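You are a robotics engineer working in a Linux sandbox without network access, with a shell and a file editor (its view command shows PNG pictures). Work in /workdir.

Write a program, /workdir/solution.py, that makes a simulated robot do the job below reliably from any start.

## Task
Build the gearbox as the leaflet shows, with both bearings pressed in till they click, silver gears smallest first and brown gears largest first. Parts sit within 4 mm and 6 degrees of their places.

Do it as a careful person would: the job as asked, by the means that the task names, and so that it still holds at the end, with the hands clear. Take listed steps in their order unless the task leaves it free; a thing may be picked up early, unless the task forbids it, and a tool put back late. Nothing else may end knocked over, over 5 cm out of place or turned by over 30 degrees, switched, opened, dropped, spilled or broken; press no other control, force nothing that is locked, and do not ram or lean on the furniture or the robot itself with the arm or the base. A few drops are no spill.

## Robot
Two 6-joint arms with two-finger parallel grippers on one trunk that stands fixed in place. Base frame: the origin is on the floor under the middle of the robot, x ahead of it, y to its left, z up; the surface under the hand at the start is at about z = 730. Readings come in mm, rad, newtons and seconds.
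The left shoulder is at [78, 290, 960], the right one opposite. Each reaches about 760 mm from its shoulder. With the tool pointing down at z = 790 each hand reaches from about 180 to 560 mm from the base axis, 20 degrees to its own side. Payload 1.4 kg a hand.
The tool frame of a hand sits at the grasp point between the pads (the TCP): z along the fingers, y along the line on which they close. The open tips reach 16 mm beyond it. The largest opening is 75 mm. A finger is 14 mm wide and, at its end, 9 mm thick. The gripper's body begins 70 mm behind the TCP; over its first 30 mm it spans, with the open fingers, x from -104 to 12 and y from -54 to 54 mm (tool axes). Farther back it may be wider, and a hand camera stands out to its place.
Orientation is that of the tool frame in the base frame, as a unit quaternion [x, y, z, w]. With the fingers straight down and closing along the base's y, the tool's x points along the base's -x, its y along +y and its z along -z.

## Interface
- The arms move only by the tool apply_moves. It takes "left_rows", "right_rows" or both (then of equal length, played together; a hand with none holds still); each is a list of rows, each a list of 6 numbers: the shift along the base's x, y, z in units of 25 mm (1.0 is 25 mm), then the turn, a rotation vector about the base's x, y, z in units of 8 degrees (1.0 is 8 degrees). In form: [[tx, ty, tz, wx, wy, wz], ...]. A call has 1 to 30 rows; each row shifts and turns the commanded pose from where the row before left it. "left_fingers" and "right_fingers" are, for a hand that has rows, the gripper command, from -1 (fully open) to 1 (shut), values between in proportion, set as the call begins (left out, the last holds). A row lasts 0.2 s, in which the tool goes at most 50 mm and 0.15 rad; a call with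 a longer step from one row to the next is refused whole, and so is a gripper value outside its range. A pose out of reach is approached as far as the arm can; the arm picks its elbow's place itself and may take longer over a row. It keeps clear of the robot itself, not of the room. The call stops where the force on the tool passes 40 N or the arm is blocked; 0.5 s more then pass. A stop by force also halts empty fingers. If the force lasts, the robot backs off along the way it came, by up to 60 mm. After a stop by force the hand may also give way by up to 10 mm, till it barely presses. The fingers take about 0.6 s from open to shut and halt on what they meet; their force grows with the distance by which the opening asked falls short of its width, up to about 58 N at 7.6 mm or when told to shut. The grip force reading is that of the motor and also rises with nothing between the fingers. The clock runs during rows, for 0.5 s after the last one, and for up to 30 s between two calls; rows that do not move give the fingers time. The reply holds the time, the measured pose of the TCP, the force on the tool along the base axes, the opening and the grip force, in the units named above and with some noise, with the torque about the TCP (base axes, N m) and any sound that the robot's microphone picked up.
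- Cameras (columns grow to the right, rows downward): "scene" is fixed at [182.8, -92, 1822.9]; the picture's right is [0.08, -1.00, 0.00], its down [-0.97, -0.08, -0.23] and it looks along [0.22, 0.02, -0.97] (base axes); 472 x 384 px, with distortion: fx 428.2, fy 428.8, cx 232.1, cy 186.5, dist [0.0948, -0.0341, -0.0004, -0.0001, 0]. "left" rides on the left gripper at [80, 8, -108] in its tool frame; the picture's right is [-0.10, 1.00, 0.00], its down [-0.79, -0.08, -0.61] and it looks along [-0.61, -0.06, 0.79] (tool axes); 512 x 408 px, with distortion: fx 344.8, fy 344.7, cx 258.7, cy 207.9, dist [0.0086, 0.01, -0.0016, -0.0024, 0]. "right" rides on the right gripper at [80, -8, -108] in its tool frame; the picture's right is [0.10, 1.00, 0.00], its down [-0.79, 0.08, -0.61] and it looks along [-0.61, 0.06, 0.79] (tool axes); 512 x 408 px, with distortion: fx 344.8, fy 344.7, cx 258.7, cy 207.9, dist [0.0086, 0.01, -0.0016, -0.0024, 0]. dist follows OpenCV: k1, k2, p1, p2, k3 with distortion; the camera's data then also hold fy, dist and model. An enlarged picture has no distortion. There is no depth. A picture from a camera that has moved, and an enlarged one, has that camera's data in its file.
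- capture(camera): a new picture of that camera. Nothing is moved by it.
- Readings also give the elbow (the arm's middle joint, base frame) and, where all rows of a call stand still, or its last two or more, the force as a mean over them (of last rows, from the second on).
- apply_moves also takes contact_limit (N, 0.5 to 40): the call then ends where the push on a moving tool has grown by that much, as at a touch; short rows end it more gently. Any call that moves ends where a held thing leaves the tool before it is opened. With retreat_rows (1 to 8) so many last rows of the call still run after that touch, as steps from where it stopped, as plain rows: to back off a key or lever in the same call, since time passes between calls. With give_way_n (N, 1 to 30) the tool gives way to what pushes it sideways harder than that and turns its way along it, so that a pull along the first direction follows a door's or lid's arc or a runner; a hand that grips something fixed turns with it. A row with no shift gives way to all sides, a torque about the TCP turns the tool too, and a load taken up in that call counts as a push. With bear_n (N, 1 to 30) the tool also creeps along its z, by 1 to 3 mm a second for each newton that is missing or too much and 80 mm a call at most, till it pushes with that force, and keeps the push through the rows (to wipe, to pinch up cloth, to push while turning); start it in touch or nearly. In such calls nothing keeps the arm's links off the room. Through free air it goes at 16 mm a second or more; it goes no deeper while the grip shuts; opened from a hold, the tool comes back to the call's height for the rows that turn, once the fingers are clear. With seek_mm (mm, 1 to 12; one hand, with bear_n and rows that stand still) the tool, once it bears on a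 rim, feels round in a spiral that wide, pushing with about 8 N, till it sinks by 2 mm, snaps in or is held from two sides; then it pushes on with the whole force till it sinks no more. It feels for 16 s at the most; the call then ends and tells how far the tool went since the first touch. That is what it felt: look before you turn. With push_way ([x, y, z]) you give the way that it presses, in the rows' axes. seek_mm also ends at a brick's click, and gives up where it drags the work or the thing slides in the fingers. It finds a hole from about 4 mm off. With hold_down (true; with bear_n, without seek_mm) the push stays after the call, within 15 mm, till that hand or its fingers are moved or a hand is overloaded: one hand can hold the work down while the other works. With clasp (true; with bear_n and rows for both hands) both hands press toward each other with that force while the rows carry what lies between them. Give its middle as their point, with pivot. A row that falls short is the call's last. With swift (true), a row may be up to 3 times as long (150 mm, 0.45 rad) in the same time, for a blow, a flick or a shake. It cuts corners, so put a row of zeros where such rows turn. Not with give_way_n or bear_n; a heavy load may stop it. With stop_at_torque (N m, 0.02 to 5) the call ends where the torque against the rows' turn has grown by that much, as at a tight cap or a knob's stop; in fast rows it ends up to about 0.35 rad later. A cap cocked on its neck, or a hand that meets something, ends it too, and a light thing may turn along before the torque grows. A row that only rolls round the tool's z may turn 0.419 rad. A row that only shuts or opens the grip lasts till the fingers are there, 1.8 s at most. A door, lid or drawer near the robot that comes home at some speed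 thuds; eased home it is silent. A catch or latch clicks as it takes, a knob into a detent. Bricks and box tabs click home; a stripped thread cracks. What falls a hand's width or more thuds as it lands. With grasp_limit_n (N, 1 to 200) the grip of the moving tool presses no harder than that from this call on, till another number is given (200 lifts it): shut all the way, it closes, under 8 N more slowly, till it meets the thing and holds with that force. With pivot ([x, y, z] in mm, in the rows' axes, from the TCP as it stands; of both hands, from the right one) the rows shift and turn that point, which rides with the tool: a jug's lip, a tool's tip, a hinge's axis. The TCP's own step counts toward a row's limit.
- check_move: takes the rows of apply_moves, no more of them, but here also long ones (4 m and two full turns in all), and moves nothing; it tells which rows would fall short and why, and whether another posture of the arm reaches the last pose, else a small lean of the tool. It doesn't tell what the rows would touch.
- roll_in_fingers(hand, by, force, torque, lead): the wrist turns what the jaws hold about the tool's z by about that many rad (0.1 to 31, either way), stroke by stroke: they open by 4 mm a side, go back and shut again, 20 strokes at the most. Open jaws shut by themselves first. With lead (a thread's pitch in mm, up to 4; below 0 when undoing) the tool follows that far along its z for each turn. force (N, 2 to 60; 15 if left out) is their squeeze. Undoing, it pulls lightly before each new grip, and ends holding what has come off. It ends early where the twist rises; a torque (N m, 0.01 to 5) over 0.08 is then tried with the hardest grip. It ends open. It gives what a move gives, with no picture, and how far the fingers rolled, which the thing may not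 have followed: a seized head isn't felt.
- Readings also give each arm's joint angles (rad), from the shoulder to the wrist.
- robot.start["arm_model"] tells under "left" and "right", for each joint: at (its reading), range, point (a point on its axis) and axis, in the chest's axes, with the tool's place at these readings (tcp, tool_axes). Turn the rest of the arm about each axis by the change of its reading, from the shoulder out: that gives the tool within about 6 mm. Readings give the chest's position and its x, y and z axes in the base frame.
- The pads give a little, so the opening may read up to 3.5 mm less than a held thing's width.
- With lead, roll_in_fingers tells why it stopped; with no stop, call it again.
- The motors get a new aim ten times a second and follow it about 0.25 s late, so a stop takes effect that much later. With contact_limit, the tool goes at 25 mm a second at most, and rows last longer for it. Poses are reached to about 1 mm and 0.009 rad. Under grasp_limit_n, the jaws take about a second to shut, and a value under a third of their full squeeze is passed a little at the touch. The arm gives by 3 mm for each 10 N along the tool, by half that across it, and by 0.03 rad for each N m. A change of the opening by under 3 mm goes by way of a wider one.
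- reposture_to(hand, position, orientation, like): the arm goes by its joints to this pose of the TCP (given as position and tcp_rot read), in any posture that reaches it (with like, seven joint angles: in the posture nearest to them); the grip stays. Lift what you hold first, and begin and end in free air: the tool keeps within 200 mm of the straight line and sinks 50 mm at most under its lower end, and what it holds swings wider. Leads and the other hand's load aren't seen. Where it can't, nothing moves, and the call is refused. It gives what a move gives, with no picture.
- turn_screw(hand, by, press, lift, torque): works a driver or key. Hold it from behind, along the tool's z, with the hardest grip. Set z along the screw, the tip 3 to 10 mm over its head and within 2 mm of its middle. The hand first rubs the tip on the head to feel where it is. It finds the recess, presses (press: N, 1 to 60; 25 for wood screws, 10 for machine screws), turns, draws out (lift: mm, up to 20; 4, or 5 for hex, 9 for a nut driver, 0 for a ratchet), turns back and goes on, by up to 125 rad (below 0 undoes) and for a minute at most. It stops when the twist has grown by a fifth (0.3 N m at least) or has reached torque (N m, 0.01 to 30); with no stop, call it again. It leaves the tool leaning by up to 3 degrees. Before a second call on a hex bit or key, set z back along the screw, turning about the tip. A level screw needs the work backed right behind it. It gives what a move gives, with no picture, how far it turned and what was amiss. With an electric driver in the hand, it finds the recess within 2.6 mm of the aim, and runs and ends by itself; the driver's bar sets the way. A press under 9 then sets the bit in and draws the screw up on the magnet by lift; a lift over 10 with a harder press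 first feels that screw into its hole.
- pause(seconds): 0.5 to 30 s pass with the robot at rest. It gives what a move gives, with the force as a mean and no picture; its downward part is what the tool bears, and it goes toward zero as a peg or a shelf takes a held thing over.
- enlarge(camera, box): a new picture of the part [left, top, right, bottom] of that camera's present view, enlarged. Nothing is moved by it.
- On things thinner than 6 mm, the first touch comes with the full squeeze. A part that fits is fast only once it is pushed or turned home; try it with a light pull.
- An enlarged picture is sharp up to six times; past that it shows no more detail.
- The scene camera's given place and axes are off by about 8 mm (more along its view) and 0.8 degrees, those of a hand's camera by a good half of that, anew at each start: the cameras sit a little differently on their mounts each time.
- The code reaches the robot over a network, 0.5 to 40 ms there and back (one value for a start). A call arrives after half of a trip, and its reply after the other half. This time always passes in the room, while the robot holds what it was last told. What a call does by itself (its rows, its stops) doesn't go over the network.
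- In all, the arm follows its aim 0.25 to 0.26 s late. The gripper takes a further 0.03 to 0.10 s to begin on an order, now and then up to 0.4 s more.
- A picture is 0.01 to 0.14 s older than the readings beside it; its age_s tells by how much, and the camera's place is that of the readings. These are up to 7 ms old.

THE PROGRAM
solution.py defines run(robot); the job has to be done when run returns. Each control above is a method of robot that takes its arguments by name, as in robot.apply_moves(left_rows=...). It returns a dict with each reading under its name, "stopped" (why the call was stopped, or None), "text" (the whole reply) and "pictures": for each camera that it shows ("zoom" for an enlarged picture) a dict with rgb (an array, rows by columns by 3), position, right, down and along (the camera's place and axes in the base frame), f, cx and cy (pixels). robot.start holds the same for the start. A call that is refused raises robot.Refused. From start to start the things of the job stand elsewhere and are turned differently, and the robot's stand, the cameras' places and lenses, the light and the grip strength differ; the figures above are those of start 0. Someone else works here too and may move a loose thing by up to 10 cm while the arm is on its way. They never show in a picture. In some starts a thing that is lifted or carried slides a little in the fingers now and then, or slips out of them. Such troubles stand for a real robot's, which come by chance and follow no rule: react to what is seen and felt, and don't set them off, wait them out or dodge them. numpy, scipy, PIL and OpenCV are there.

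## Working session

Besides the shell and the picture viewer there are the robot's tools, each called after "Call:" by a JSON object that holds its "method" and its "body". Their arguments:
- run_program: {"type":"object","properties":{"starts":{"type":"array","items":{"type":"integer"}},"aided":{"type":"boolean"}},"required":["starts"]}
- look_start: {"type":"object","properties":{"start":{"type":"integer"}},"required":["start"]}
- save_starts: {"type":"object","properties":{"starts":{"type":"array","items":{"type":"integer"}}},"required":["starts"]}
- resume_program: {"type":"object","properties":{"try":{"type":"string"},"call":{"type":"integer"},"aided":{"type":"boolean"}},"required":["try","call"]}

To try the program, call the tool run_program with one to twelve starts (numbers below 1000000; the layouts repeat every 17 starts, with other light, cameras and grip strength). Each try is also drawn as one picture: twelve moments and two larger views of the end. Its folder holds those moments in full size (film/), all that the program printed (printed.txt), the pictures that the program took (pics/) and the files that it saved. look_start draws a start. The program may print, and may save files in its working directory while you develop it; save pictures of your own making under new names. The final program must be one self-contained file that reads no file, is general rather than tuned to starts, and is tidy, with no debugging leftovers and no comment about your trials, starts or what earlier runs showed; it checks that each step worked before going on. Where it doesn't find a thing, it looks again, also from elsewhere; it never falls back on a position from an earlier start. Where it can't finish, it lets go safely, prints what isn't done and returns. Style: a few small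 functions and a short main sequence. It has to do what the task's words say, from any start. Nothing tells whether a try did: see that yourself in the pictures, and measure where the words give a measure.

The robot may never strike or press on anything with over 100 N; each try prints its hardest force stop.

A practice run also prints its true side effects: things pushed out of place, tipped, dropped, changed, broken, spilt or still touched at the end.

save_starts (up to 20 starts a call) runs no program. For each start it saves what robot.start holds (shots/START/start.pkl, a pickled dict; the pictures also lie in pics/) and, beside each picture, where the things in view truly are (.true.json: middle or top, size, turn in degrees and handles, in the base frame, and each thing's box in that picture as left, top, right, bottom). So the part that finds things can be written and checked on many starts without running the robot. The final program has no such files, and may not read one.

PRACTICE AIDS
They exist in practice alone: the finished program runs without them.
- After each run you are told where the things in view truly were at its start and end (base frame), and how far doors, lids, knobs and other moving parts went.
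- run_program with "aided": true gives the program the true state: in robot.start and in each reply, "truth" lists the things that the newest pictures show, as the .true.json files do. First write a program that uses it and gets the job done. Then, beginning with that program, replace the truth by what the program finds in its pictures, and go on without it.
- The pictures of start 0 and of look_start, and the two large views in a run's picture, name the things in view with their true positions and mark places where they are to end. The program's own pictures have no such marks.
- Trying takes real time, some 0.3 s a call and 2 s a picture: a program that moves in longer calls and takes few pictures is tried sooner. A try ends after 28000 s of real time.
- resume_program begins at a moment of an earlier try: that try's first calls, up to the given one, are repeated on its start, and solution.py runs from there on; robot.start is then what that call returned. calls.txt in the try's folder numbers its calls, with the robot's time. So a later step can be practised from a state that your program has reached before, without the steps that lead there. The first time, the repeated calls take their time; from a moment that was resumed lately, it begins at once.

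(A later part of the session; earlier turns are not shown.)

```bash
cd /workdir && cat src/e_bench.py src/f_plan.py
```

```text
# ---------------------------------------------------------------- what is on the table

GRID = np.array([[1.0, 0, 0], [0, 1, 700], [0, 0, 1]])      # from the table's x and y to a map's pixels
GRID_SIZE = (1100, 1400)
GRID_X, GRID_Y = np.meshgrid(*(np.arange(size, dtype=np.float32) - GRID[axis, 2] for axis, size in enumerate(GRID_SIZE)))


def map_values(image, points):
    u, v = np.moveaxis(points[..., :2] + GRID[:2, 2] + 0.5, -1, 0).astype(int)
    return image[v.clip(0, GRID_SIZE[1] - 1), u.clip(0, GRID_SIZE[0] - 1)]


def footprint(lump):
    return cv2.convexHull(np.round(lump[:, :2] + GRID[:2, 2]).astype(np.int32))


class Bench:
    """The arms, and what they have seen of the housing, the parts and the table."""

    def __init__(self, robot):
        self.arms = [Arm(robot, "left"), Arm(robot, "right")]
        self.busy = self.arms[0]
        self.housing, self.parts = Housing(), leaflet_parts()
        self.clutter = np.ones(GRID_SIZE[::-1], np.float32)

    def use(self, arm):
        for other in self.arms:
            if other is not arm:
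                other.park()
        self.busy = arm
        return arm

    def nearest_arm(self, point):
        return self.use(min(self.arms, key=lambda arm: norm(point - arm.base)))

    def seat(self, part):
        return self.housing.pose @ part.seat

    def off_seat(self, part):
        """How far from its place the part was last seen: under 1 it sits, under 3 it is nearly in."""
        return max(norm(part.place - carry(self.seat(part), part.middle)) / 3, tilt_of(part.pose) / 5)

    def in_reach(self, points):
        """Whether the points lie where the parts are laid out round the housing."""
        x, y, _ = np.moveaxis(points - self.housing.pose[:3, 3], -1, 0)
        return (-170 < x) & (x < 325) & (abs(y) < 430)

    def look(self, arm, thing=None, margin=0.0, width=100):
        """A picture round the thing, in which the hand and what is built up above the thing don't count."""
        points = None if thing is None else np.vstack(thing.lumps())
        if margin:
            points = np.vstack([points + margin * step for step in np.vstack([np.eye(3), -np.eye(3)])])
        view = arm.look(points, width)
        level = np.vstack(thing.lumps())[:, 2].max() if thing in self.parts else TABLE
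        built = [lump for part in self.parts if part.fitted and part is not thing for lump in part.lumps()]
        view.hide(arm.lumps() + [np.maximum(lump, (-1e4, -1e4, level)) for lump in built if lump[:, 2].max() > level + 3])
        return view

    def gauge(self, arm, seen):
        """Corrects the arm's readings by the pose in which its camera has seen the housing."""
        self.housing.pose = pose(self.housing.pose[:3, 3], (0, 0, heading(seen[:3, 0])))
        arm.settle_error(self.housing.pose @ inv(seen) @ arm.tool)

    def sight_housing(self, arm, slack):
        view = self.look(arm, self.housing, slack)
        score, seen = view.follow(self.housing, self.housing.pose, slack)
        if score > self.housing.good:
            self.gauge(arm, seen)
        return score > self.housing.good

    def find_housing(self, arm):
        self.use(arm)
        for x, y in ((400, 0), (340, 100), (460, -100), (460, 100), (340, -100), (400, 0)):
            known = self.housing.pose is not None
            arm.travel(arm.view_pose(self.housing.place if known else np.array([x, y, TABLE]), 420, y / 10))
            if not arm.gauged:
                arm.gauge_fingers()
            found = arm.look(None, 510).search(self.housing)
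            if found:
                if not known:
                    self.housing.pose = pose(np.r_[found[0][1][:2, 3], TABLE])
                self.gauge(arm, found[0][1])
                arm.travel(arm.view_pose(self.housing.place, 320))
                if self.sight_housing(arm, 12) and arm.gauged:
                    return
        raise Setback(f"the {arm.name} hand's camera did not find the housing and its own fingers")

    def track(self, arm, part, slack, grace=0.13):
        """Looks closely at the part where it should be, and tells whether it is there."""
        view = self.look(arm, part, slack + 6)
        score, seen = view.follow(part, part.pose, slack)
        if view.believes(part, score + grace, seen):
            part.pose, part.score = part.steadied(seen, np.eye(4)), score
            return True
        return False

    def scan(self, arm, view, parts):
        """Searches the picture for these parts. A find at a new place is checked from close up."""
        finds = [(score, part, seen) for part in parts for score, seen in view.search(part, self.in_reach)]
        for score, part, seen in sorted(finds, key=lambda find: -find[0]):
            middle, before = carry(seen, part.middle), part.pose
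            rivals = [other for other in self.parts if other is not part and other.pose is not None
                      and norm(other.place - middle) < other.radius + part.radius - 3]
            same = before is not None and norm(part.place - middle) < 30
            if part not in parts or any(rival.score > score for rival in rivals):
                continue
            if before is not None and not same and score < max(part.good, part.score - 0.1):
                continue
            part.pose = seen
            if same or self.track(arm, part, 3, 0):
                parts = [other for other in parts if other is not part]
                for rival in rivals:
                    rival.pose = rival.pose if rival.fitted else None
            else:
                part.pose = before

    def note_clutter(self, view, middle, radius):
        """Enters the picture's strong edges round this point in the map of the table."""
        to_picture = (view.lens @ inv(view.camera) @ pose((0, 0, TABLE + 6)))[:, [0, 1, 3]] @ inv(GRID)
        layers = np.dstack([cv2.GaussianBlur(view.field[..., 2] ** 10 * view.shown, (0, 0), 1), view.shown])
        layers = cv2.warpPerspective(layers, to_picture, GRID_SIZE, flags=cv2.INTER_LINEAR | cv2.WARP_INVERSE_MAP)
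        fresh = (layers[..., 1] > 0.9) & (np.hypot(GRID_X - middle[0], GRID_Y - middle[1]) < radius)
        self.clutter[fresh] = cv2.dilate(layers[..., 0], np.ones((5, 5)))[fresh]

    def survey(self, wanted, near=None):
        """Looks over the table, cell by cell and then from other sides, till the wanted parts are found."""
        for shift, swing in ((0, 0), (-60, 25), (45, -25)):
            cells = [self.housing.pose[:3, 3] + (x + shift, y * side + shift * side / 2, 0) for side in (1, -1)
                     for x, y in ((-60, 90), (-60, 270), (90, 270), (240, 270), (240, 90), (90, 90))]
            for cell in cells if near is None else sorted(cells, key=lambda cell: norm(cell - near)):
                missing = [part for part in wanted if part.pose is None]
                if not missing and (near is not None or swing):
                    return
                arm = self.nearest_arm(cell)
                arm.travel(arm.view_pose(cell, 340, swing * arm.side))
                view = self.look(arm, width=300)
                self.note_clutter(view, cell, 160)
                self.scan(arm, view, [part for part in self.parts if part.pose is None])

    def find_again(self, part):
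        """Looks for a part that has gone: in its seat, if it may have fallen there, and all over the table."""
        if part.last_place is not None and norm((part.last_place - self.seat(part)[:3, 3])[:2]) < 30:
            part.pose = self.seat(part)
            self.busy.travel(self.busy.view_pose(part.place, 250))
            if self.sight_housing(self.busy, 12) and self.track(self.busy, part, 25):
                part.placed = True
                return
            part.pose = None
        self.survey([part], part.last_place)
        if part.pose is None:
            raise GiveUp(f"the {part.name} was not found")


# ---------------------------------------------------------------- planning

MARGINS = ((0, HOPELESS), (2, 15), (4, 6), (8, 2), (16, 1), (28, 0.5))


def fill(corners, step):
    """Points throughout a lump of eight corners."""
    points = np.reshape(corners, (2, 2, 2, 3)).astype(float)
    for axis in range(3):
        first, last = np.moveaxis(points, axis, 0)
        points = np.moveaxis(np.linspace(first, last, int(norm(last - first, axis=-1).max() / step) + 2), 0, axis)
    return points.reshape(-1, 3)


def hand_points(opening):
    """Points throughout the fingers and their way in, the gripper's body and its camera, in the tool frame."""
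    way_in = [(x, side * (opening / 2 - 4), 16) for x in (-6, 0, 6) for side in (1, -1)]
    return np.vstack([fill(lump, step) for lump, step in zip(hand_lumps(opening), (6, 6, 12, 12, 16, 16))] + [way_in])


def raised(tools, height):
    return pose(np.multiply.outer(height, (0, 0, 1))) @ tools


def aloft(arm, tools, points):
    """The poses, raised till the points are at a safe height, and drawn back as suits the arm and its camera."""
    lift = np.maximum(SAFE - carry(tools, points)[..., 2].min(-1, keepdims=True), 0)
    back, inward = tools[..., :3, 2] * (-1, -1, 0), unit((arm.base - tools[..., :3, 3]) * (1, 1, 0))
    options = np.array([pose(lift * ((0, 0, 1) + slope * back) + pull * inward) @ tools
                        for pull in (0, 20, 40, 60) for slope in (0.8, 0.4, 0)])
    best = np.maximum(arm.strain(options), 0.6).argmin(0)
    return np.take_along_axis(options, best[None, ..., None, None], 0)[0]


class Relief:
    """Height maps of all that the hand must not touch, grown by each of the margins."""

    def __init__(self, bench, but, later=False):
        """With later, it is as it will be when the turn of the part that is left out has come."""
        lumps = bench.housing.lumps()
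        for index, part in enumerate(bench.parts):
            placed = bench.seat(part) if later and index < bench.parts.index(but) else part.pose
            if part is not but and placed is not None:
                lumps += [carry(placed, lump) for lump in part.body()]
        lumps.sort(key=lambda lump: lump[:, 2].max())
        x, y = GRID_X - bench.housing.place[0], GRID_Y - bench.housing.place[1]
        self.maps, self.clutter = [], bench.clutter
        for margin, _ in MARGINS:
            self.maps.append(TABLE + 2.5 * np.maximum(np.maximum(x - 315, abs(y) - 410) + margin, 0))
            for lump in lumps:
                cv2.fillConvexPoly(self.maps[-1], footprint(lump), lump[:, 2].max())
                cv2.polylines(self.maps[-1], [footprint(lump)], True, lump[:, 2].max(), 2 * margin + 1)

    def cost(self, points):
        """For each set of points, how close it comes to things, and how cluttered the table is under it."""
        close = sum(price * (points[..., 2] < map_values(heights, points)).any(-1)
                    for heights, (_, price) in zip(self.maps, MARGINS))
        return close + 10 * (map_values(self.clutter, points) * (points[..., 2] < TABLE + 12)).max(-1)


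def strain_cost(arm, tools, rise):
    strain = np.maximum(arm.strain(tools), arm.strain(raised(tools, rise)))
    return 30 * np.maximum(strain - 0.3, 0) ** 2 + 1.5 * strain + HOPELESS * (strain > 1)


def effort(arm, relief, tools, opening, rise):
    """The cost of coming down on each pose from so much above it."""
    cost = strain_cost(arm, tools, rise)
    able, points = cost < HOPELESS, hand_points(opening)
    if able.any():
        near = raised(tools[able], rise)
        high = aloft(arm, near, points[::5])
        between = 0.6 * near + 0.4 * high
        cost[able] += (relief.cost(carry(tools[able], points)) + 0.3 * relief.cost(carry(between, points[::2]))
                       + HOPELESS * (np.maximum(arm.strain(high), arm.strain(between)) > 1))
    return cost


def seat_effort(bench, arm, relief, part, holds):
    """For each hold, the least cost of taking the part to its seat, and the pose it then has there."""
    seats = bench.seat(part) @ turn("z", np.arange(0, 360, 10 if part.round else 180))
    cost = effort(arm, relief, raised(seats[:, None] @ holds, 6), part.width + 8, part.entry)
    return cost.min(0) + part.hold_cost(holds), seats[cost.argmin(0)]


def plan_pick(bench, part, arms, later=False):
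    """The cost, the arm and the hold (the tool's pose in the part's frame) of the best way to take the part.
    A hold in which it can't well go to its seat costs the detour of setting it down and taking it anew."""
    relief, holds, plans = Relief(bench, part, later), part.holds(), []
    tools = raised(part.pose, max(-part.clearance(), 0)) @ holds
    for arm in arms:
        onward = np.minimum(seat_effort(bench, arm, relief, part, holds[0])[0], part.detour)
        cost = (effort(arm, relief, tools, part.width + 14, part.rise(part.pose)) + onward
                + angle_between(tools, arm.tool) / 60 + tilt_of(tools @ DOWN) / 30 + 12 * abs(holds[..., 2, 1]))
        for tool in part.tried:
            cost += 10 * np.exp(-(angle_between(tools, tool) / 25) ** 2 - (norm(part.place - tool[:3, 3]) / 60) ** 2)
        plans.append((cost.min(), arm, holds.reshape(-1, 4, 4)[cost.argmin()]))
    return min(plans, key=lambda plan: plan[0])


def plan_spot(bench, arm, part, laid):
    """The best free place at which to set the held part down, to be taken again from there."""
    relief, later = Relief(bench, part), Relief(bench, part, True)
    spots = bench.housing.pose[:3, 3] + [(x, y, 0) for x in range(-80, 240, 16) for y in range(-320, 340, 16)]
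    room = cv2.distanceTransform(((bench.clutter < 0.3) & (relief.maps[0] <= TABLE)).astype(np.uint8), cv2.DIST_L2, 5)
    places = (pose(spots[map_values(room, spots) > 15])[:, None] @ turn("z", np.arange(0, 360, 20)) @ laid)
    places = places.reshape(-1, 4, 4)
    cost = np.maximum(28 - map_values(room, carry(places, np.vstack(part.body())[::3])).min(1), 0) ** 2 / 25
    holds, ways = part.holds()[::3 if part.round else 1], []
    under_table = carry(laid @ holds, hand_points(part.width + 14)[::3])[..., 2].min(-1) < 1
    for taker in bench.arms:
        onward = seat_effort(bench, taker, later, part, holds[0])[0] + HOPELESS * under_table
        for best in np.argsort(onward, axis=None)[:8]:
            again = places @ holds.reshape(-1, 4, 4)[best]
            ways.append(onward.flat[best] + strain_cost(taker, again, 30))
    grips = turn("z", np.arange(0, 360, 5)) @ inv(arm.grip)
    tools = places @ (grips[(laid @ grips)[:, 2, 2].argmin()] if part.round else grips[0])
    cost += np.min(ways, axis=0)
    shortlist = np.argsort(cost + strain_cost(arm, tools, 30) + RANDOM.random(len(cost)))[:400]
    cost = cost[shortlist] + effort(arm, later, raised(tools[shortlist], 3), part.width + 14, 30)
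    cost += relief.cost(carry(raised(tools[shortlist], 3), hand_points(part.width + 14)))
    return tools[shortlist[cost.argmin()]] @ arm.grip
```

```bash
cd /workdir && cat src/g_skills.py; cat dev/x_log.py; cat dev/mk.py dev/ov.sh dev/lg.sh
```

```text
# ---------------------------------------------------------------- handling a part

def steer(arm, aim, points, tolerance, tries=5):
    """Looks and moves in turn till these points of the tool are over those of the pose that aim gives.
    The joints stick, so small errors of height and angle are let be. Tells how far off it ends."""
    for done in range(tries + 1):
        goal = aim()
        shifts, angle = carry(goal, points) - carry(arm.tool, points), angle_between(goal, arm.tool)
        spare = np.clip(shifts[:, 2].mean(), -3, 2)
        off = max(norm(shifts[:, :2], axis=1).max(), abs(shifts[:, 2].mean()) - 3.5, angle / 1.8)
        if off < tolerance * (1 + 0.15 * done) or done == tries:
            return off
        arm.nudge(raised(goal, -spare), 1.0 if off > 5 else 0.8)


def load_points(arm):
    return np.vstack([hand_points(arm.opening)] + arm.held_lumps(np.eye(4)))


def rise_clear(arm):
    """Goes straight up as far as the arm easily can, then back to a safe height."""
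    points = load_points(arm)
    lack = SAFE - carry(arm.tool, points)[:, 2].min()
    if lack > 8:
        heights = np.linspace(min(lack, 22), lack, 20)
        arm.move(raised(arm.tool, heights[arm.strain(raised(arm.tool, heights)) < 0.7].max(initial=heights[0])), 0.3)
        arm.travel(aloft(arm, arm.tool, points), 0.6)


def come_over(bench, arm, goal, rise):
    """Travels to the safe height over the goal."""
    bench.use(arm).travel(aloft(arm, raised(goal, rise), load_points(arm)), 0.6 if arm.held else 1.0)


def look_over(bench, arm, part):
    """Brings the map up to date round the part, which may have been moved."""
    gauged = norm(part.place - bench.housing.place) < 190 and bench.sight_housing(arm, 15)
    if not bench.track(arm, part, 18):
        raise Lost(part)
    if not gauged:
        arm.shift[2] -= part.clearance()
        part.pose = raised(part.pose, -part.clearance())
    view = bench.look(arm, part, 90)
    view.hide(arm.lumps() + part.lumps())
    bench.scan(arm, view, [other for other in bench.parts if other is not part and not other.fitted])
    bench.note_clutter(view, part.place, part.size + 70)
    cv2.fillConvexPoly(bench.clutter, footprint(np.vstack(part.lumps())), 0)


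def reach_for(bench, arm, part, hold):
    """Steers the open fingers down to their hold on the part."""
    like, rise = part.pose, part.rise(part.pose)

    def aim(height, slack=5):
        if not bench.track(arm, part, slack) and height:
            raise Lost(part)
        return raised(part.turned_like(part.pose, like) @ hold, height)

    arm.nudge(aim(rise + 3, 10))
    if steer(arm, lambda: aim(rise), TIPS, 2.0) > 5:
        raise Setback(f"the hand did not get over the {part.name}")
    miss = (part.turned_like(part.pose, like) @ hold - arm.tool)[:3, 3]
    for _ in range(4):
        arm.nudge(pose(miss) @ arm.tool)
        miss = (aim(0) - arm.tool)[:3, 3]
        if abs(miss[2]) < part.leeway and norm(miss[:2]) < 3:
            return
        miss *= 0.8
    raise Setback(f"the fingers did not get down round the {part.name}")


def pick(bench, part):
    """Takes the part and lifts it."""
    part.pose = raised(part.pose, max(-part.clearance(), 0))
    _, arm, hold = plan_pick(bench, part, bench.arms)
    come_over(bench, arm, part.pose @ hold, part.rise(part.pose))
    arm.open(part.width + 14)
    look_over(bench, arm, part)
    cost, _, hold = plan_pick(bench, part, [arm])
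    part.tried.append(part.pose @ hold)
    if cost > HOPELESS:
        raise Setback(f"there is no way to take the {part.name}")
    come_over(bench, arm, part.pose @ hold, part.rise(part.pose))
    reach_for(bench, arm, part, hold)
    arm.shut(part)
    part.tried.pop()
    rise_clear(arm)


def check_hold(arm):
    """Finds how the part sits in the fingers."""
    part = arm.held
    if arm.opening < 0.4 * part.width:
        raise Lost(part)
    view = arm.look(np.vstack(arm.held_lumps(arm.tool)), 200)
    view.hide([])
    for slack in (4, 15):
        expected = arm.tool @ arm.grip
        score, seen = view.follow(part, expected, slack)
        if view.believes(part, score + 0.13, seen):
            arm.grip = inv(arm.tool) @ part.steadied(seen, expected)
            return
    raise Setback(f"can't tell how the {part.name} sits in the fingers")


def gauged_seat(bench, arm, part, slack=4):
    if not (bench.sight_housing(arm, slack) or bench.sight_housing(arm, 15)):
        raise Setback("lost sight of the housing")
    return bench.seat(part)


def place(bench, arm, part, like):
    """Takes the held part to its seat, lowers it till it rests there and lets go."""
    def aim(height, slack=4):
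        return raised(part.turned_like(gauged_seat(bench, arm, part, slack), like) @ inv(arm.grip), height)

    come_over(bench, arm, like @ inv(arm.grip), part.entry)
    margin = 8 if bench.sight_housing(arm, 15) else 18
    arm.nudge(raised(part.turned_like(bench.seat(part), like) @ inv(arm.grip), part.entry + margin))
    for width in (6, 9, 9):
        check_hold(arm)
        steer(arm, lambda: aim(part.entry), carry(arm.grip, part.guides), 1.0, 6)
        arm.nudge(raised(arm.tool, -part.entry - 8), limit=15)
        height = (arm.tool - aim(0))[2, 3]
        if height > part.proud + 2:
            arm.bear_down(15, seek_mm=width)
            height = (arm.tool - aim(0))[2, 3]
        if height < part.proud + 2:
            arm.open(part.width + 8)
            part.placed = True
            return rise_clear(arm)
        arm.move(raised(arm.tool, part.entry + 8 - height), 0.2)
    raise Setback(f"the {part.name} did not go in")


def set_down(bench, arm):
    """Puts the held part on a free spot of the table."""
    part = arm.held
    goal = plan_spot(bench, arm, part, part.laid(inv(arm.grip))) @ inv(arm.grip)
    come_over(bench, arm, goal, 30)
    bench.sight_housing(arm, 15)
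    arm.nudge(raised(goal, 25))
    arm.nudge(raised(goal, -15), limit=8)
    arm.open(part.width + 14)
    rise_clear(arm)


def deliver(bench, arm, part):
    """Takes the held part to its seat or, if its turn has not come or the hold is no good, to the table."""
    if not arm.spoilt:
        arm.spoilt = True
        check_hold(arm)
        if not all(other.fitted for other in bench.parts[:bench.parts.index(part)]):
            return set_down(bench, arm)
        cost, seats = seat_effort(bench, arm, Relief(bench, part), part, inv(arm.grip)[None])
        if cost[0] < part.detour + 5:
            return place(bench, arm, part, seats[0])
    part.detour = min(2 * part.detour, 60)
    set_down(bench, arm)


def press(bench, arm, part, force):
    """Pushes a bearing home with both fingertips, one of them on its high side, and listens for its click."""
    opening, seat = 1.3 * part.radius, bench.seat(part)
    tools = seat @ part.holds(part.height).reshape(-1, 4, 4)
    cost = effort(arm, Relief(bench, part), tools, opening, 10) + (tilt_of(tools @ DOWN) / 10) ** 2
    cost += angle_between(tools, arm.tool) / 30 + 60 * abs(tools[:, :2, 0] @ part.pose[:2, 2])
    hold = inv(seat) @ tools[cost.argmin()]
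    come_over(bench, arm, seat @ hold, 12)
    arm.open(opening)
    arm.nudge(raised(gauged_seat(bench, arm, part, 10) @ hold, 12))
    steer(arm, lambda: raised(gauged_seat(bench, arm, part) @ hold, 12), TIPS, 1.5)
    arm.clicked = False
    arm.nudge(raised(arm.tool, -24), limit=12)
    if not arm.clicked:
        arm.bear_down(force)
    rise_clear(arm)
    return arm.clicked


def inspect(bench, part):
    """Looks how the part lies in the housing, if need be from several sides. Tells how far off it is."""
    arm, offs = bench.busy, []
    for swing in (None, 0, 40, -40):
        if swing is not None:
            arm.travel(arm.view_pose(part.place, 230, swing))
        if bench.sight_housing(arm, 10) and (bench.track(arm, part, 8) or bench.track(arm, part, 20)):
            offs.append(bench.off_seat(part))
            if offs[-1] < 1 or offs[-1] > 1.6 or len(offs) == 2:
                return offs[-1]
    raise Lost(part)


def make_fast(bench, part):
    """Sees that the part sits. A bearing is first pressed in till it clicks."""
    off = inspect(bench, part)
    for force in (25, 35) if isinstance(part, Bearing) else ():
        if off < 4:
            clicked = press(bench, bench.busy, part, force)
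            off = inspect(bench, part)
            if clicked and off < 1:
                break
    part.fitted, part.placed = off < 1, False


def recover(bench, part, setback):
    """Takes note of a part that has gone, and brings the hand to a safe height."""
    arm = bench.busy
    arm.rest(1.0)
    if arm.held and arm.opening < 0.4 * part.width:
        arm.open(part.width + 14)
        setback = Lost(part)
    if isinstance(setback, Lost):
        part.last_place, part.pose, part.placed = part.place, None, False
    rise_clear(arm)


def shut_in(bench, part):
    """Whether the part could be taken now, but hardly once the gearbox has grown."""
    if part.pose is None or norm(part.place - bench.housing.place) > 220:
        return False
    later = plan_pick(bench, part, bench.arms, later=True)[0]
    return later > 25 and later > plan_pick(bench, part, bench.arms)[0] + 8


def work_on(bench, part, done):
    """Does whatever the part needs next, till the hands are empty and it is done."""
    setback = None
    for _ in range(30):
        try:
            if setback:
                setback, _ = None, recover(bench, part, setback)
            if bench.busy.held:
                deliver(bench, bench.busy, part)
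            elif done():
                return
            elif part.pose is None:
                bench.find_again(part)
            elif part.placed:
                make_fast(bench, part)
            else:
                pick(bench, part)
        except Setback as trouble:
            print(f"Trying again: {trouble}.")
            setback = trouble
    raise GiveUp(f"the {part.name} could not be brought to its place")


def withdraw(bench):
    """Sets down what a hand still holds, and takes both hands out of the way."""
    for arm in bench.arms:
        try:
            rise_clear(arm)
            if arm.held:
                set_down(bench, arm)
            arm.park()
        except Setback as setback:
            print(f"Could not withdraw: {setback}.")


def run(robot):
    bench = Bench(robot)
    try:
        for arm in bench.arms:
            bench.find_housing(arm)
        bench.survey(bench.parts)
        for part in bench.parts[3:]:
            work_on(bench, part, lambda: not shut_in(bench, part))
        for part in bench.parts:
            work_on(bench, part, lambda: part.fitted)
        print("The gearbox is built.")
    except (GiveUp, Setback, robot.Refused) as reason:
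        missing = ", ".join(part.name for part in bench.parts if not part.fitted)
        print(f"Stopped, as {reason}. Not built in: {missing}.")
    withdraw(bench)
# ---- development logging (not part of the final program)
import pickle as _pk, time as _t, os as _os, builtins as _b, traceback as _tb
cv2.setNumThreads(1); np.set_printoptions(precision=1,suppress=True,linewidth=200)
_out=open('log.txt','w'); _os.makedirs('v',exist_ok=True); _S=dict(n=0,t=0,calls=0,bench=None)
def _log(*a): _b.print('%6.1f'%_S['t'],*a,file=_out,flush=True)
def print(*a): _log('PRINT',*a)
def _wrap(owner,name,before=None,after=None):
    f=owner[name] if isinstance(owner,dict) else getattr(owner,name)
    def g(*a,**k):
        if before: before(*a,**k)
        r=f(*a,**k)
        if after: after(r,*a,**k)
        return r
    owner.__setitem__(name,g) if isinstance(owner,dict) else setattr(owner,name,g)
def _look(v,arm,*a,**k):
    _S['n']+=1; v.n=_S['n']
    _pk.dump(dict(jpg=cv2.imencode('.jpg',v.rgb,[1,95])[1],f=v.f,cx=v.lens[0,2],cy=v.lens[1,2],camera=v.camera,tool=arm.tool,w=arm.opening,h=arm.name),open('v/%d.pkl'%v.n,'wb'))
_wrap(Arm,'look',after=_look)
def _follow(r,v,th,placed,slack):
    _pk.dump((th.name,r[1],placed,r[0],slack,np.packbits(v.shown>0)),open('v/%d.fit'%v.n,'wb'))
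    _log('  see#%d'%v.n,th.name,'%.2f'%r[0],'c%.1f'%v.colour_share(th,r[1][None])[0],carry(r[1],th.middle),'d',carry(r[1],th.middle)-carry(placed,th.middle),'tilt %.1f'%tilt_of(r[1]))
_wrap(View,'follow',after=_follow)
def _send(r,arm,rows,**o):
    p=arm.reply; _S['t']=p['time']; rows=np.array(rows,float); extra=[l for l in p['text'].split('\n') if not l.startswith(('time','left','right','chest','stopped','picture')) and ':' in l or 'seek' in l]
    _log(' ',arm.name[0],'rows',len(rows),rows.sum(0),o or '','->',arm.tool[:3,3],'F',np.array(p[arm.name+'_force']),'w',arm.opening,'s%.2f'%arm.strain(arm.tool),('STOP '+r.split(': ',1)[-1][:32]) if r else '',*extra)
_wrap(Arm,'send',after=_send)
_G=globals()
def _plan(r,bench,part,*a,**k):
    T=part.pose@r[2]; _log(' plan',part.name,'cost %.1f'%r[0],r[1].name,'slant %.0f'%np.degrees(np.arctan2(-r[2][2,0],-r[2][2,2])),'off %.0f'%part.measure(r[2])[1],'pitch %.0f'%(180-tilt_of(T)),'head %.0f'%heading(-T[:3,0]),'at',part.place)
_wrap(_G,'plan_pick',after=_plan)
_wrap(_G,'steer',after=lambda r,*a,**k:_log(' steer off %.2f'%r))
_wrap(_G,'inspect',after=lambda r,b,p:_log(' MISFIT',p.name,r<1,p.place-carry(b.seat(p),p.middle),'%.1f'%tilt_of(p.pose)))
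def _gauge(r,b,arm,*a):
    if arm.held:
        T=arm.tool@arm.grip; S=arm.held.turned_like(b.seat(arm.held),T); _log('   err',(carry(T,arm.held.guides)-carry(S,arm.held.guides)).ravel(),'tilt %.1f'%tilt_of(T))
_wrap(Bench,'gauge',after=_gauge)
_wrap(_G,'check_hold',after=lambda r,arm,*a:_log(' hold',arm.held.name,carry(arm.grip,(0,0,arm.held.grip_height)),'slant %.1f side %.1f'%(arm.held.measure(inv(arm.grip))[0],np.degrees(arm.grip[1,2])),'w',arm.opening))
for _n in('pick','place','press','set_down','drag','inspect','deliver','make_fast'):
    if _n in _G: _wrap(_G,_n,before=lambda *a,_n=_n,**k:_log('==',_n,*[x.name for x in a if hasattr(x,'name')],'calls',_S['calls']))
_wrap(Bench,'survey',before=lambda *a,**k:_log('== survey'),after=lambda r,b,*a,**k:_log(' map','; '.join(f"{p.name} {None if p.pose is None else np.round(p.place).astype(int)} {p.score:.2f}" for p in b.parts if not p.fitted)))
_wrap(Bench,'__init__',after=lambda r,b,*a:_S.update(bench=b))
class _Counter:
    def __init__(s,r): s._r=r
    def __getattr__(s,n):
        f=getattr(s._r,n)
        if not callable(f) or isinstance(f,type): return f
        def g(*a,**k): _S['calls']+=1; r=f(*a,**k); _S['rt']=r.get('time',_S.get('rt')); return r
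        return g
def _save(bench,*a,**k):
    th=lambda p:{k:v for k,v in p.__dict__.items() if k in('pose','score','last_place','placed','fitted','tried','detour')}
    ar=lambda a:{k:(v.name if k=='held' and v else v) for k,v in a.__dict__.items() if k not in('robot','reply')}
    _os.makedirs('st',exist_ok=True)
    _pk.dump(dict(parts=[th(p) for p in bench.parts],housing=bench.housing.pose,arms=[ar(a) for a in bench.arms],busy=bench.busy.name,clutter=cv2.imencode('.png',(bench.clutter*255).astype(np.uint8))[1]),open('st/%d_%.1f.pkl'%(_S['calls'],_S['rt']),'wb'))
for _n in('pick','deliver','make_fast'): _wrap(_G,_n,before=_save)
_binit=Bench.__init__
def _resume(b,robot):
    if robot.start['time']<1: return _binit(b,robot)
    import glob
    f=sorted(glob.glob('/workdir/runs/*_start%s*/st/*_%.1f.pkl'%(_os.getcwd().split('start')[-1].split('_')[0].split('/')[0] if 'start' in _os.getcwd() else '',robot.start['time'])))[-1]; D=_pk.load(open(f,'rb')); _log('RESUME',f)
    b.housing,b.parts=Housing(),leaflet_parts(); b.housing.pose=D['housing']; b.arms=[]; b.clutter=cv2.imdecode(D['clutter'],0).astype(np.float32)/255
    for p,d in zip(b.parts,D['parts']): p.__dict__.update(d)
    for d in D['arms']:
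        a=Arm.__new__(Arm); a.__dict__.update(d); a.robot=robot; a.held={p.name:p for p in b.parts}.get(a.held); b.arms.append(a)
    r=robot.pause(seconds=.5); _S['calls']+=int(f.split('/')[-1].split('_')[0])
    for a in b.arms: a.note(r)
    b.busy=[a for a in b.arms if a.name==D['busy']][0]; _S['bench']=b; _fh,_sv=b.find_housing,b.survey
    b.find_housing=lambda arm:None; b.survey=lambda w,*a:None if w is b.parts else _sv(w,*a)
Bench.__init__=_resume
_work=work_on
def work_on(bench,part,done):
    if not part.fitted: _work(bench,part,done)
    if part.name==STOP_AFTER and part.fitted: raise GiveUp('dev stop')
STOP_AFTER=None
_si=shut_in
def shut_in(b,p): return not any(q.fitted or q.placed for q in b.parts) and _si(b,p)
_run=run
def run(robot):
    t=_t.time()
    try: _run(_Counter(robot))
    except Exception: _log(_tb.format_exc()); _b.print('CRASH')
    b=_S['bench']; _b.print('fitted',sum(p.fitted for p in b.parts)); _log('END real %.0f'%(_t.time()-t),'cpu %.0f'%_t.process_time(),'calls',_S['calls'],'fitted',sum(p.fitted for p in b.parts),'housing',b.housing.pose[:3,3]); cv2.imwrite('clutter.png',(b.clutter*255).astype(np.uint8))
import glob,sys
src=''.join(open(f).read() for f in sorted(glob.glob('/workdir/src/[a-y]_*.py')))
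for f in sys.argv[1:]: src+='\n\n'+open(f).read()
open('/workdir/solution.py','w').write(src.rstrip('\n')+'\n'); compile(src,'s','exec'); print(src.count('\n'),'lines')
#!/bin/bash
# ov.sh RUN: troubles and end of each log
for d in /workdir/runs/$1*; do echo "## $(basename $d)"; grep -E "PRINT|END|Error|== (set_down|survey|drag)|MISFIT.*False" $d/log.txt | sed -e 's/  */ /g' -e 's/PRINT //' -e 's/Trying again: //' | cut -c1-150 | head -${2:-14}; done
#!/bin/bash
# lg.sh RUN [from-pattern] [lines]: the log without free-air moves
f=$(ls -d /workdir/runs/$1* | tail -1)/log.txt
awk -v p="${2:-== install}" 'index($0,p){s=1} s&&!(/ rows /&&!/\{/&&!/stop/)' $f | sed -e "s/{'contact_limit': \([0-9]*\)}/L\1/" -e 's/  */ /g' -e 's/\[ /[/g' | cut -c1-230 | head -${3:-100}
```

```bash
cd /workdir/dev && python3 mk.py x_log.py && cat lv.py && ls /workdir/runs | tail -20
```

```text
1419 lines
from lib import *
import os
run=sorted(glob.glob('/workdir/runs/'+sys.argv[1]+'*'))[-1]; P={p.name:p for p in leaflet_parts()+[Housing()]}; ims=[]
args=[a for a in sys.argv[2:] if '=' not in a]; opt=dict(a.split('=') for a in sys.argv[2:] if '=' in a); S=float(opt.get('z',1))
for n in args:
    raw=n.endswith('r'); n=n.rstrip('r')
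    v=unpack(pickle.load(open(f'{run}/v/{n}.pkl','rb'))); im=draw(v,None,None,S); tag=n
    if os.path.exists(f'{run}/v/{n}.fit') and not raw:
        name,T,T0,sc,slack,sh=pickle.load(open(f'{run}/v/{n}.fit','rb')); draw(v,P[name],T,S,(0,255,0),im); tag+=f' {name} {sc:.2f}'
        v.shown=np.unpackbits(sh)[:v.shown.size].reshape(v.shown.shape); shade(v,im)
    cv2.putText(im,tag,(3,14),0,.5,(0,255,255),1); ims.append(im)
tile(ims,'/workdir/dev/t.png',int(opt.get('c',3)),float(opt.get('s',1)))
013_start11
013_start12
013_start14
013_start2
013_start5
013_start6
013_start7
013_start8
014_start0
014_start11
015_start13
016_start13
017_start0
017_start13
018_start0
018_start10
018_start13
018_start5
019_start5
020_start5
```

Call:
{"method": "run_program", "body": {"starts": [0,13]}}

```text
start 0: the program ran to its end; ended at 777 s after 582 calls; force stops 0; side effects: none; picture: runs/021_start0/film.png
truly, at the start (base frame, mm): silver gear shaft middle [324.0, 161.0, 777.0], turned -79.0 degrees; small silver gear middle [271.0, -85.0, 736.0], turned -106.0 degrees; medium silver gear middle [510.0, -319.0, 736.0], turned 180.0 degrees; large silver gear middle [555.0, -241.0, 740.0], turned -61.0 degrees; brown gear shaft middle [272.0, 164.0, 769.0], turned -168.0 degrees; large brown gear middle [554.0, 60.0, 740.0], turned -5.0 degrees; medium brown gear middle [606.0, 319.0, 736.0], turned -103.0 degrees; small brown gear middle [338.0, -251.0, 736.0], turned -164.0 degrees; shaft bridge middle [420.0, -231.0, 736.0], turned -89.0 degrees; small red-sealed bearing middle [633.0, 134.0, 734.0], turned -151.0 degrees; large red-sealed bearing middle [538.0, 134.0, 740.0], turned 179.0 degrees; cork clutch disc middle [368.0, -435.0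, 744.0], turned -90.0 degrees; shaft block middle [376.0, 202.0, 742.0], turned -91.0 degrees; cork clutch disc middle [368.0, -579.0, 744.0], turned -76.0 degrees; ribbed drain board middle [440.0, -507.0, 736.0], turned -90.0 degrees; cork clutch disc middle [512.0, -435.0, 744.0], turned -62.0 degrees
truly, at the end (base frame, mm): silver gear shaft middle [375.0, 16.0, 782.0], turned 156.0 degrees; small silver gear middle [375.0, 16.0, 773.0], turned 26.0 degrees; medium silver gear middle [510.0, -319.0, 736.0], turned 180.0 degrees; large silver gear middle [555.0, -241.0, 740.0], turned -61.0 degrees; brown gear shaft middle [375.0, -27.0, 782.0], turned 174.0 degrees; large brown gear middle [374.0, -27.0, 773.0], turned -65.0 degrees; medium brown gear middle [606.0, 319.0, 736.0], turned -103.0 degrees; small brown gear middle [338.0, -251.0, 736.0], turned -164.0 degrees; shaft bridge middle [420.0, -231.0, 736.0], turned -89.0 degrees; small red-sealed bearing middle [375.0, 17.0, 760.0], turned -92.0 degrees; large red-sealed bearing middle [375.0, -26.0, 758.0], turned 67.0 degrees; yellow bump stop middle [340.0, 480.0, 741.0], turned -90.0 degrees; cork clutch disc middle [368.0, -435.0, 744.0], turned -90.0 degrees; cork clutch disc middle [368.0, -579.0, 744.0], turned -76.0 degrees; black spring cap middle [440.0, 460.0, 739.0], turned -90.0 degrees; ribbed drain board middle [440.0, -507.0, 736.0], turned -90.0 degrees
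fitted 5

start 13: the program ran to its end; ended at 995 s after 646 calls; force stops 0; side effects: none; picture: runs/021_start13/film.png
truly, at the start (base frame, mm): silver gear shaft middle [433.0, 76.0, 769.0], turned 151.0 degrees; small silver gear middle [315.0, 0.0, 736.0], turned -7.0 degrees; medium silver gear middle [718.0, -234.0, 736.0], turned -99.0 degrees; large silver gear middle [604.0, 148.0, 740.0], turned -20.0 degrees; brown gear shaft middle [675.0, 78.0, 769.0], turned -100.0 degrees; large brown gear middle [596.0, -10.0, 740.0], turned -52.0 degrees; medium brown gear middle [647.0, 267.0, 736.0], turned -106.0 degrees; small brown gear middle [520.0, -136.0, 736.0], turned 86.0 degrees; shaft bridge middle [389.0, -289.0, 736.0], turned 125.0 degrees; small red-sealed bearing middle [291.0, 87.0, 734.0], turned -126.0 degrees; large red-sealed bearing middle [350.0, 209.0, 744.0], turned -104.0 degrees; shaft block middle [417.0, 182.0, 742.0], turned -100.0 degrees; long gear tray middle [596.0, -55.0, 735.0], turned -90.0 degrees; black spring cap middle [490.0, 410.0, 739.0], turned -90.0 degrees
truly, at the end (base frame, mm): silver gear shaft middle [425.0, -33.0, 782.0], turned 145.0 degrees; small silver gear middle [315.0, 0.0, 736.0], turned -7.0 degrees; medium silver gear middle [718.0, -234.0, 736.0], turned -99.0 degrees; large silver gear middle [605.0, 149.0, 740.0], turned -19.0 degrees; brown gear shaft middle [603.0, -193.0, 746.0], turned -155.0 degrees; large brown gear middle [596.0, -10.0, 740.0], turned -52.0 degrees; medium brown gear middle [647.0, 267.0, 736.0], turned -106.0 degrees; small brown gear middle [520.0, -136.0, 736.0], turned 86.0 degrees; shaft bridge middle [392.0, -288.0, 736.0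], turned 124.0 degrees; small red-sealed bearing middle [425.0, -33.0, 760.0], turned -174.0 degrees; large red-sealed bearing middle [425.0, -76.0, 758.0], turned -97.0 degrees; cork clutch disc middle [418.0, -485.0, 744.0], turned -90.0 degrees; cork clutch disc middle [418.0, -629.0, 744.0], turned -76.0 degrees; black spring cap middle [490.0, 410.0, 739.0], turned -90.0 degrees; ribbed drain board middle [490.0, -557.0, 736.0], turned -90.0 degrees; shaft block middle [417.0, 182.0, 742.0], turned -100.0 degrees
fitted 3
```

```bash
cd /workdir && dev/ov.sh 021 40
```

```text
## 021_start0
 21.1 == survey
 218.4 MISFIT large bearing False [ 0.2 -1.1 2.3] 10.3
 515.5 MISFIT small silver gear False [ 1.2 0.6 -3.8] 0.0
 531.1 the small silver gear is not where it should be.
 538.3 MISFIT small silver gear False [ 1.4 1.3 -4.8] 0.0
 563.5 the small silver gear is not where it should be.
 572.2 MISFIT small silver gear False [ 1.7 -2. -5.7] 0.0
 601.8 the small silver gear is not where it should be.
 612.9 MISFIT small silver gear False [ 1.3 0.9 -4.1] 0.0
 626.2 the small silver gear is not where it should be.
 632.3 MISFIT small silver gear False [ 1.4 1.1 -4.8] 0.0
 655.9 the small silver gear is not where it should be.
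 663.3 MISFIT small silver gear False [ 1.7 -2. -5.6] 0.0
 679.9 the small silver gear is not where it should be.
 688.9 MISFIT small silver gear False [ 1.8 -2. -5.6] 0.0
 710.5 the small silver gear is not where it should be.
 718.0 MISFIT small silver gear False [ 1.4 1. -4.2] 0.0
 740.5 the fingers did not get down round the small silver gear.
 751.4 the small silver gear is not where it should be.
 759.1 MISFIT small silver gear False [ 1.4 1. -4.4] 0.0
 765.9 the small silver gear is not where it should be.
 770.5 Stopped, as the small silver gear could not be brought to its place. Not built in: small silver gear, medium brown gear, medium silver gear, sm
 776.9 END real 611 cpu 112 calls 582 fitted 5 housing [376.5 -16.7 730. ]
## 021_start13
 24.9 == survey
 133.8 the fingers did not get down round the small bearing.
 196.7 MISFIT small bearing False [2.2 0.6 2.4] 9.2
 377.9 lost sight of the housing.
 382.7 == set_down left calls 279
 424.4 the brown shaft is not where it should be.
 424.4 == survey
 462.9 == set_down left calls 324
 529.1 the brown shaft is not where it should be.
 533.9 == survey
 556.5 the brown shaft is not where it should be.
 562.0 == survey
 594.1 == set_down left calls 402
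 671.5 lost sight of the housing.
 676.5 == set_down right calls 447
 732.9 lost sight of the housing.
 737.6 == set_down right calls 487
 799.7 lost sight of the housing.
 804.6 == set_down right calls 529
 862.0 lost sight of the housing.
 866.9 == set_down right calls 568
 909.6 the fingers did not get down round the brown shaft.
 953.4 lost sight of the housing.
 958.4 == set_down right calls 633
 985.4 Stopped, as the brown shaft could not be brought to its place. Not built in: brown shaft, large brown gear, small silver gear, medium brown gea
 995.4 END real 719 cpu 127 calls 646 fitted 3 housing [420.5 -56. 730. ]
```

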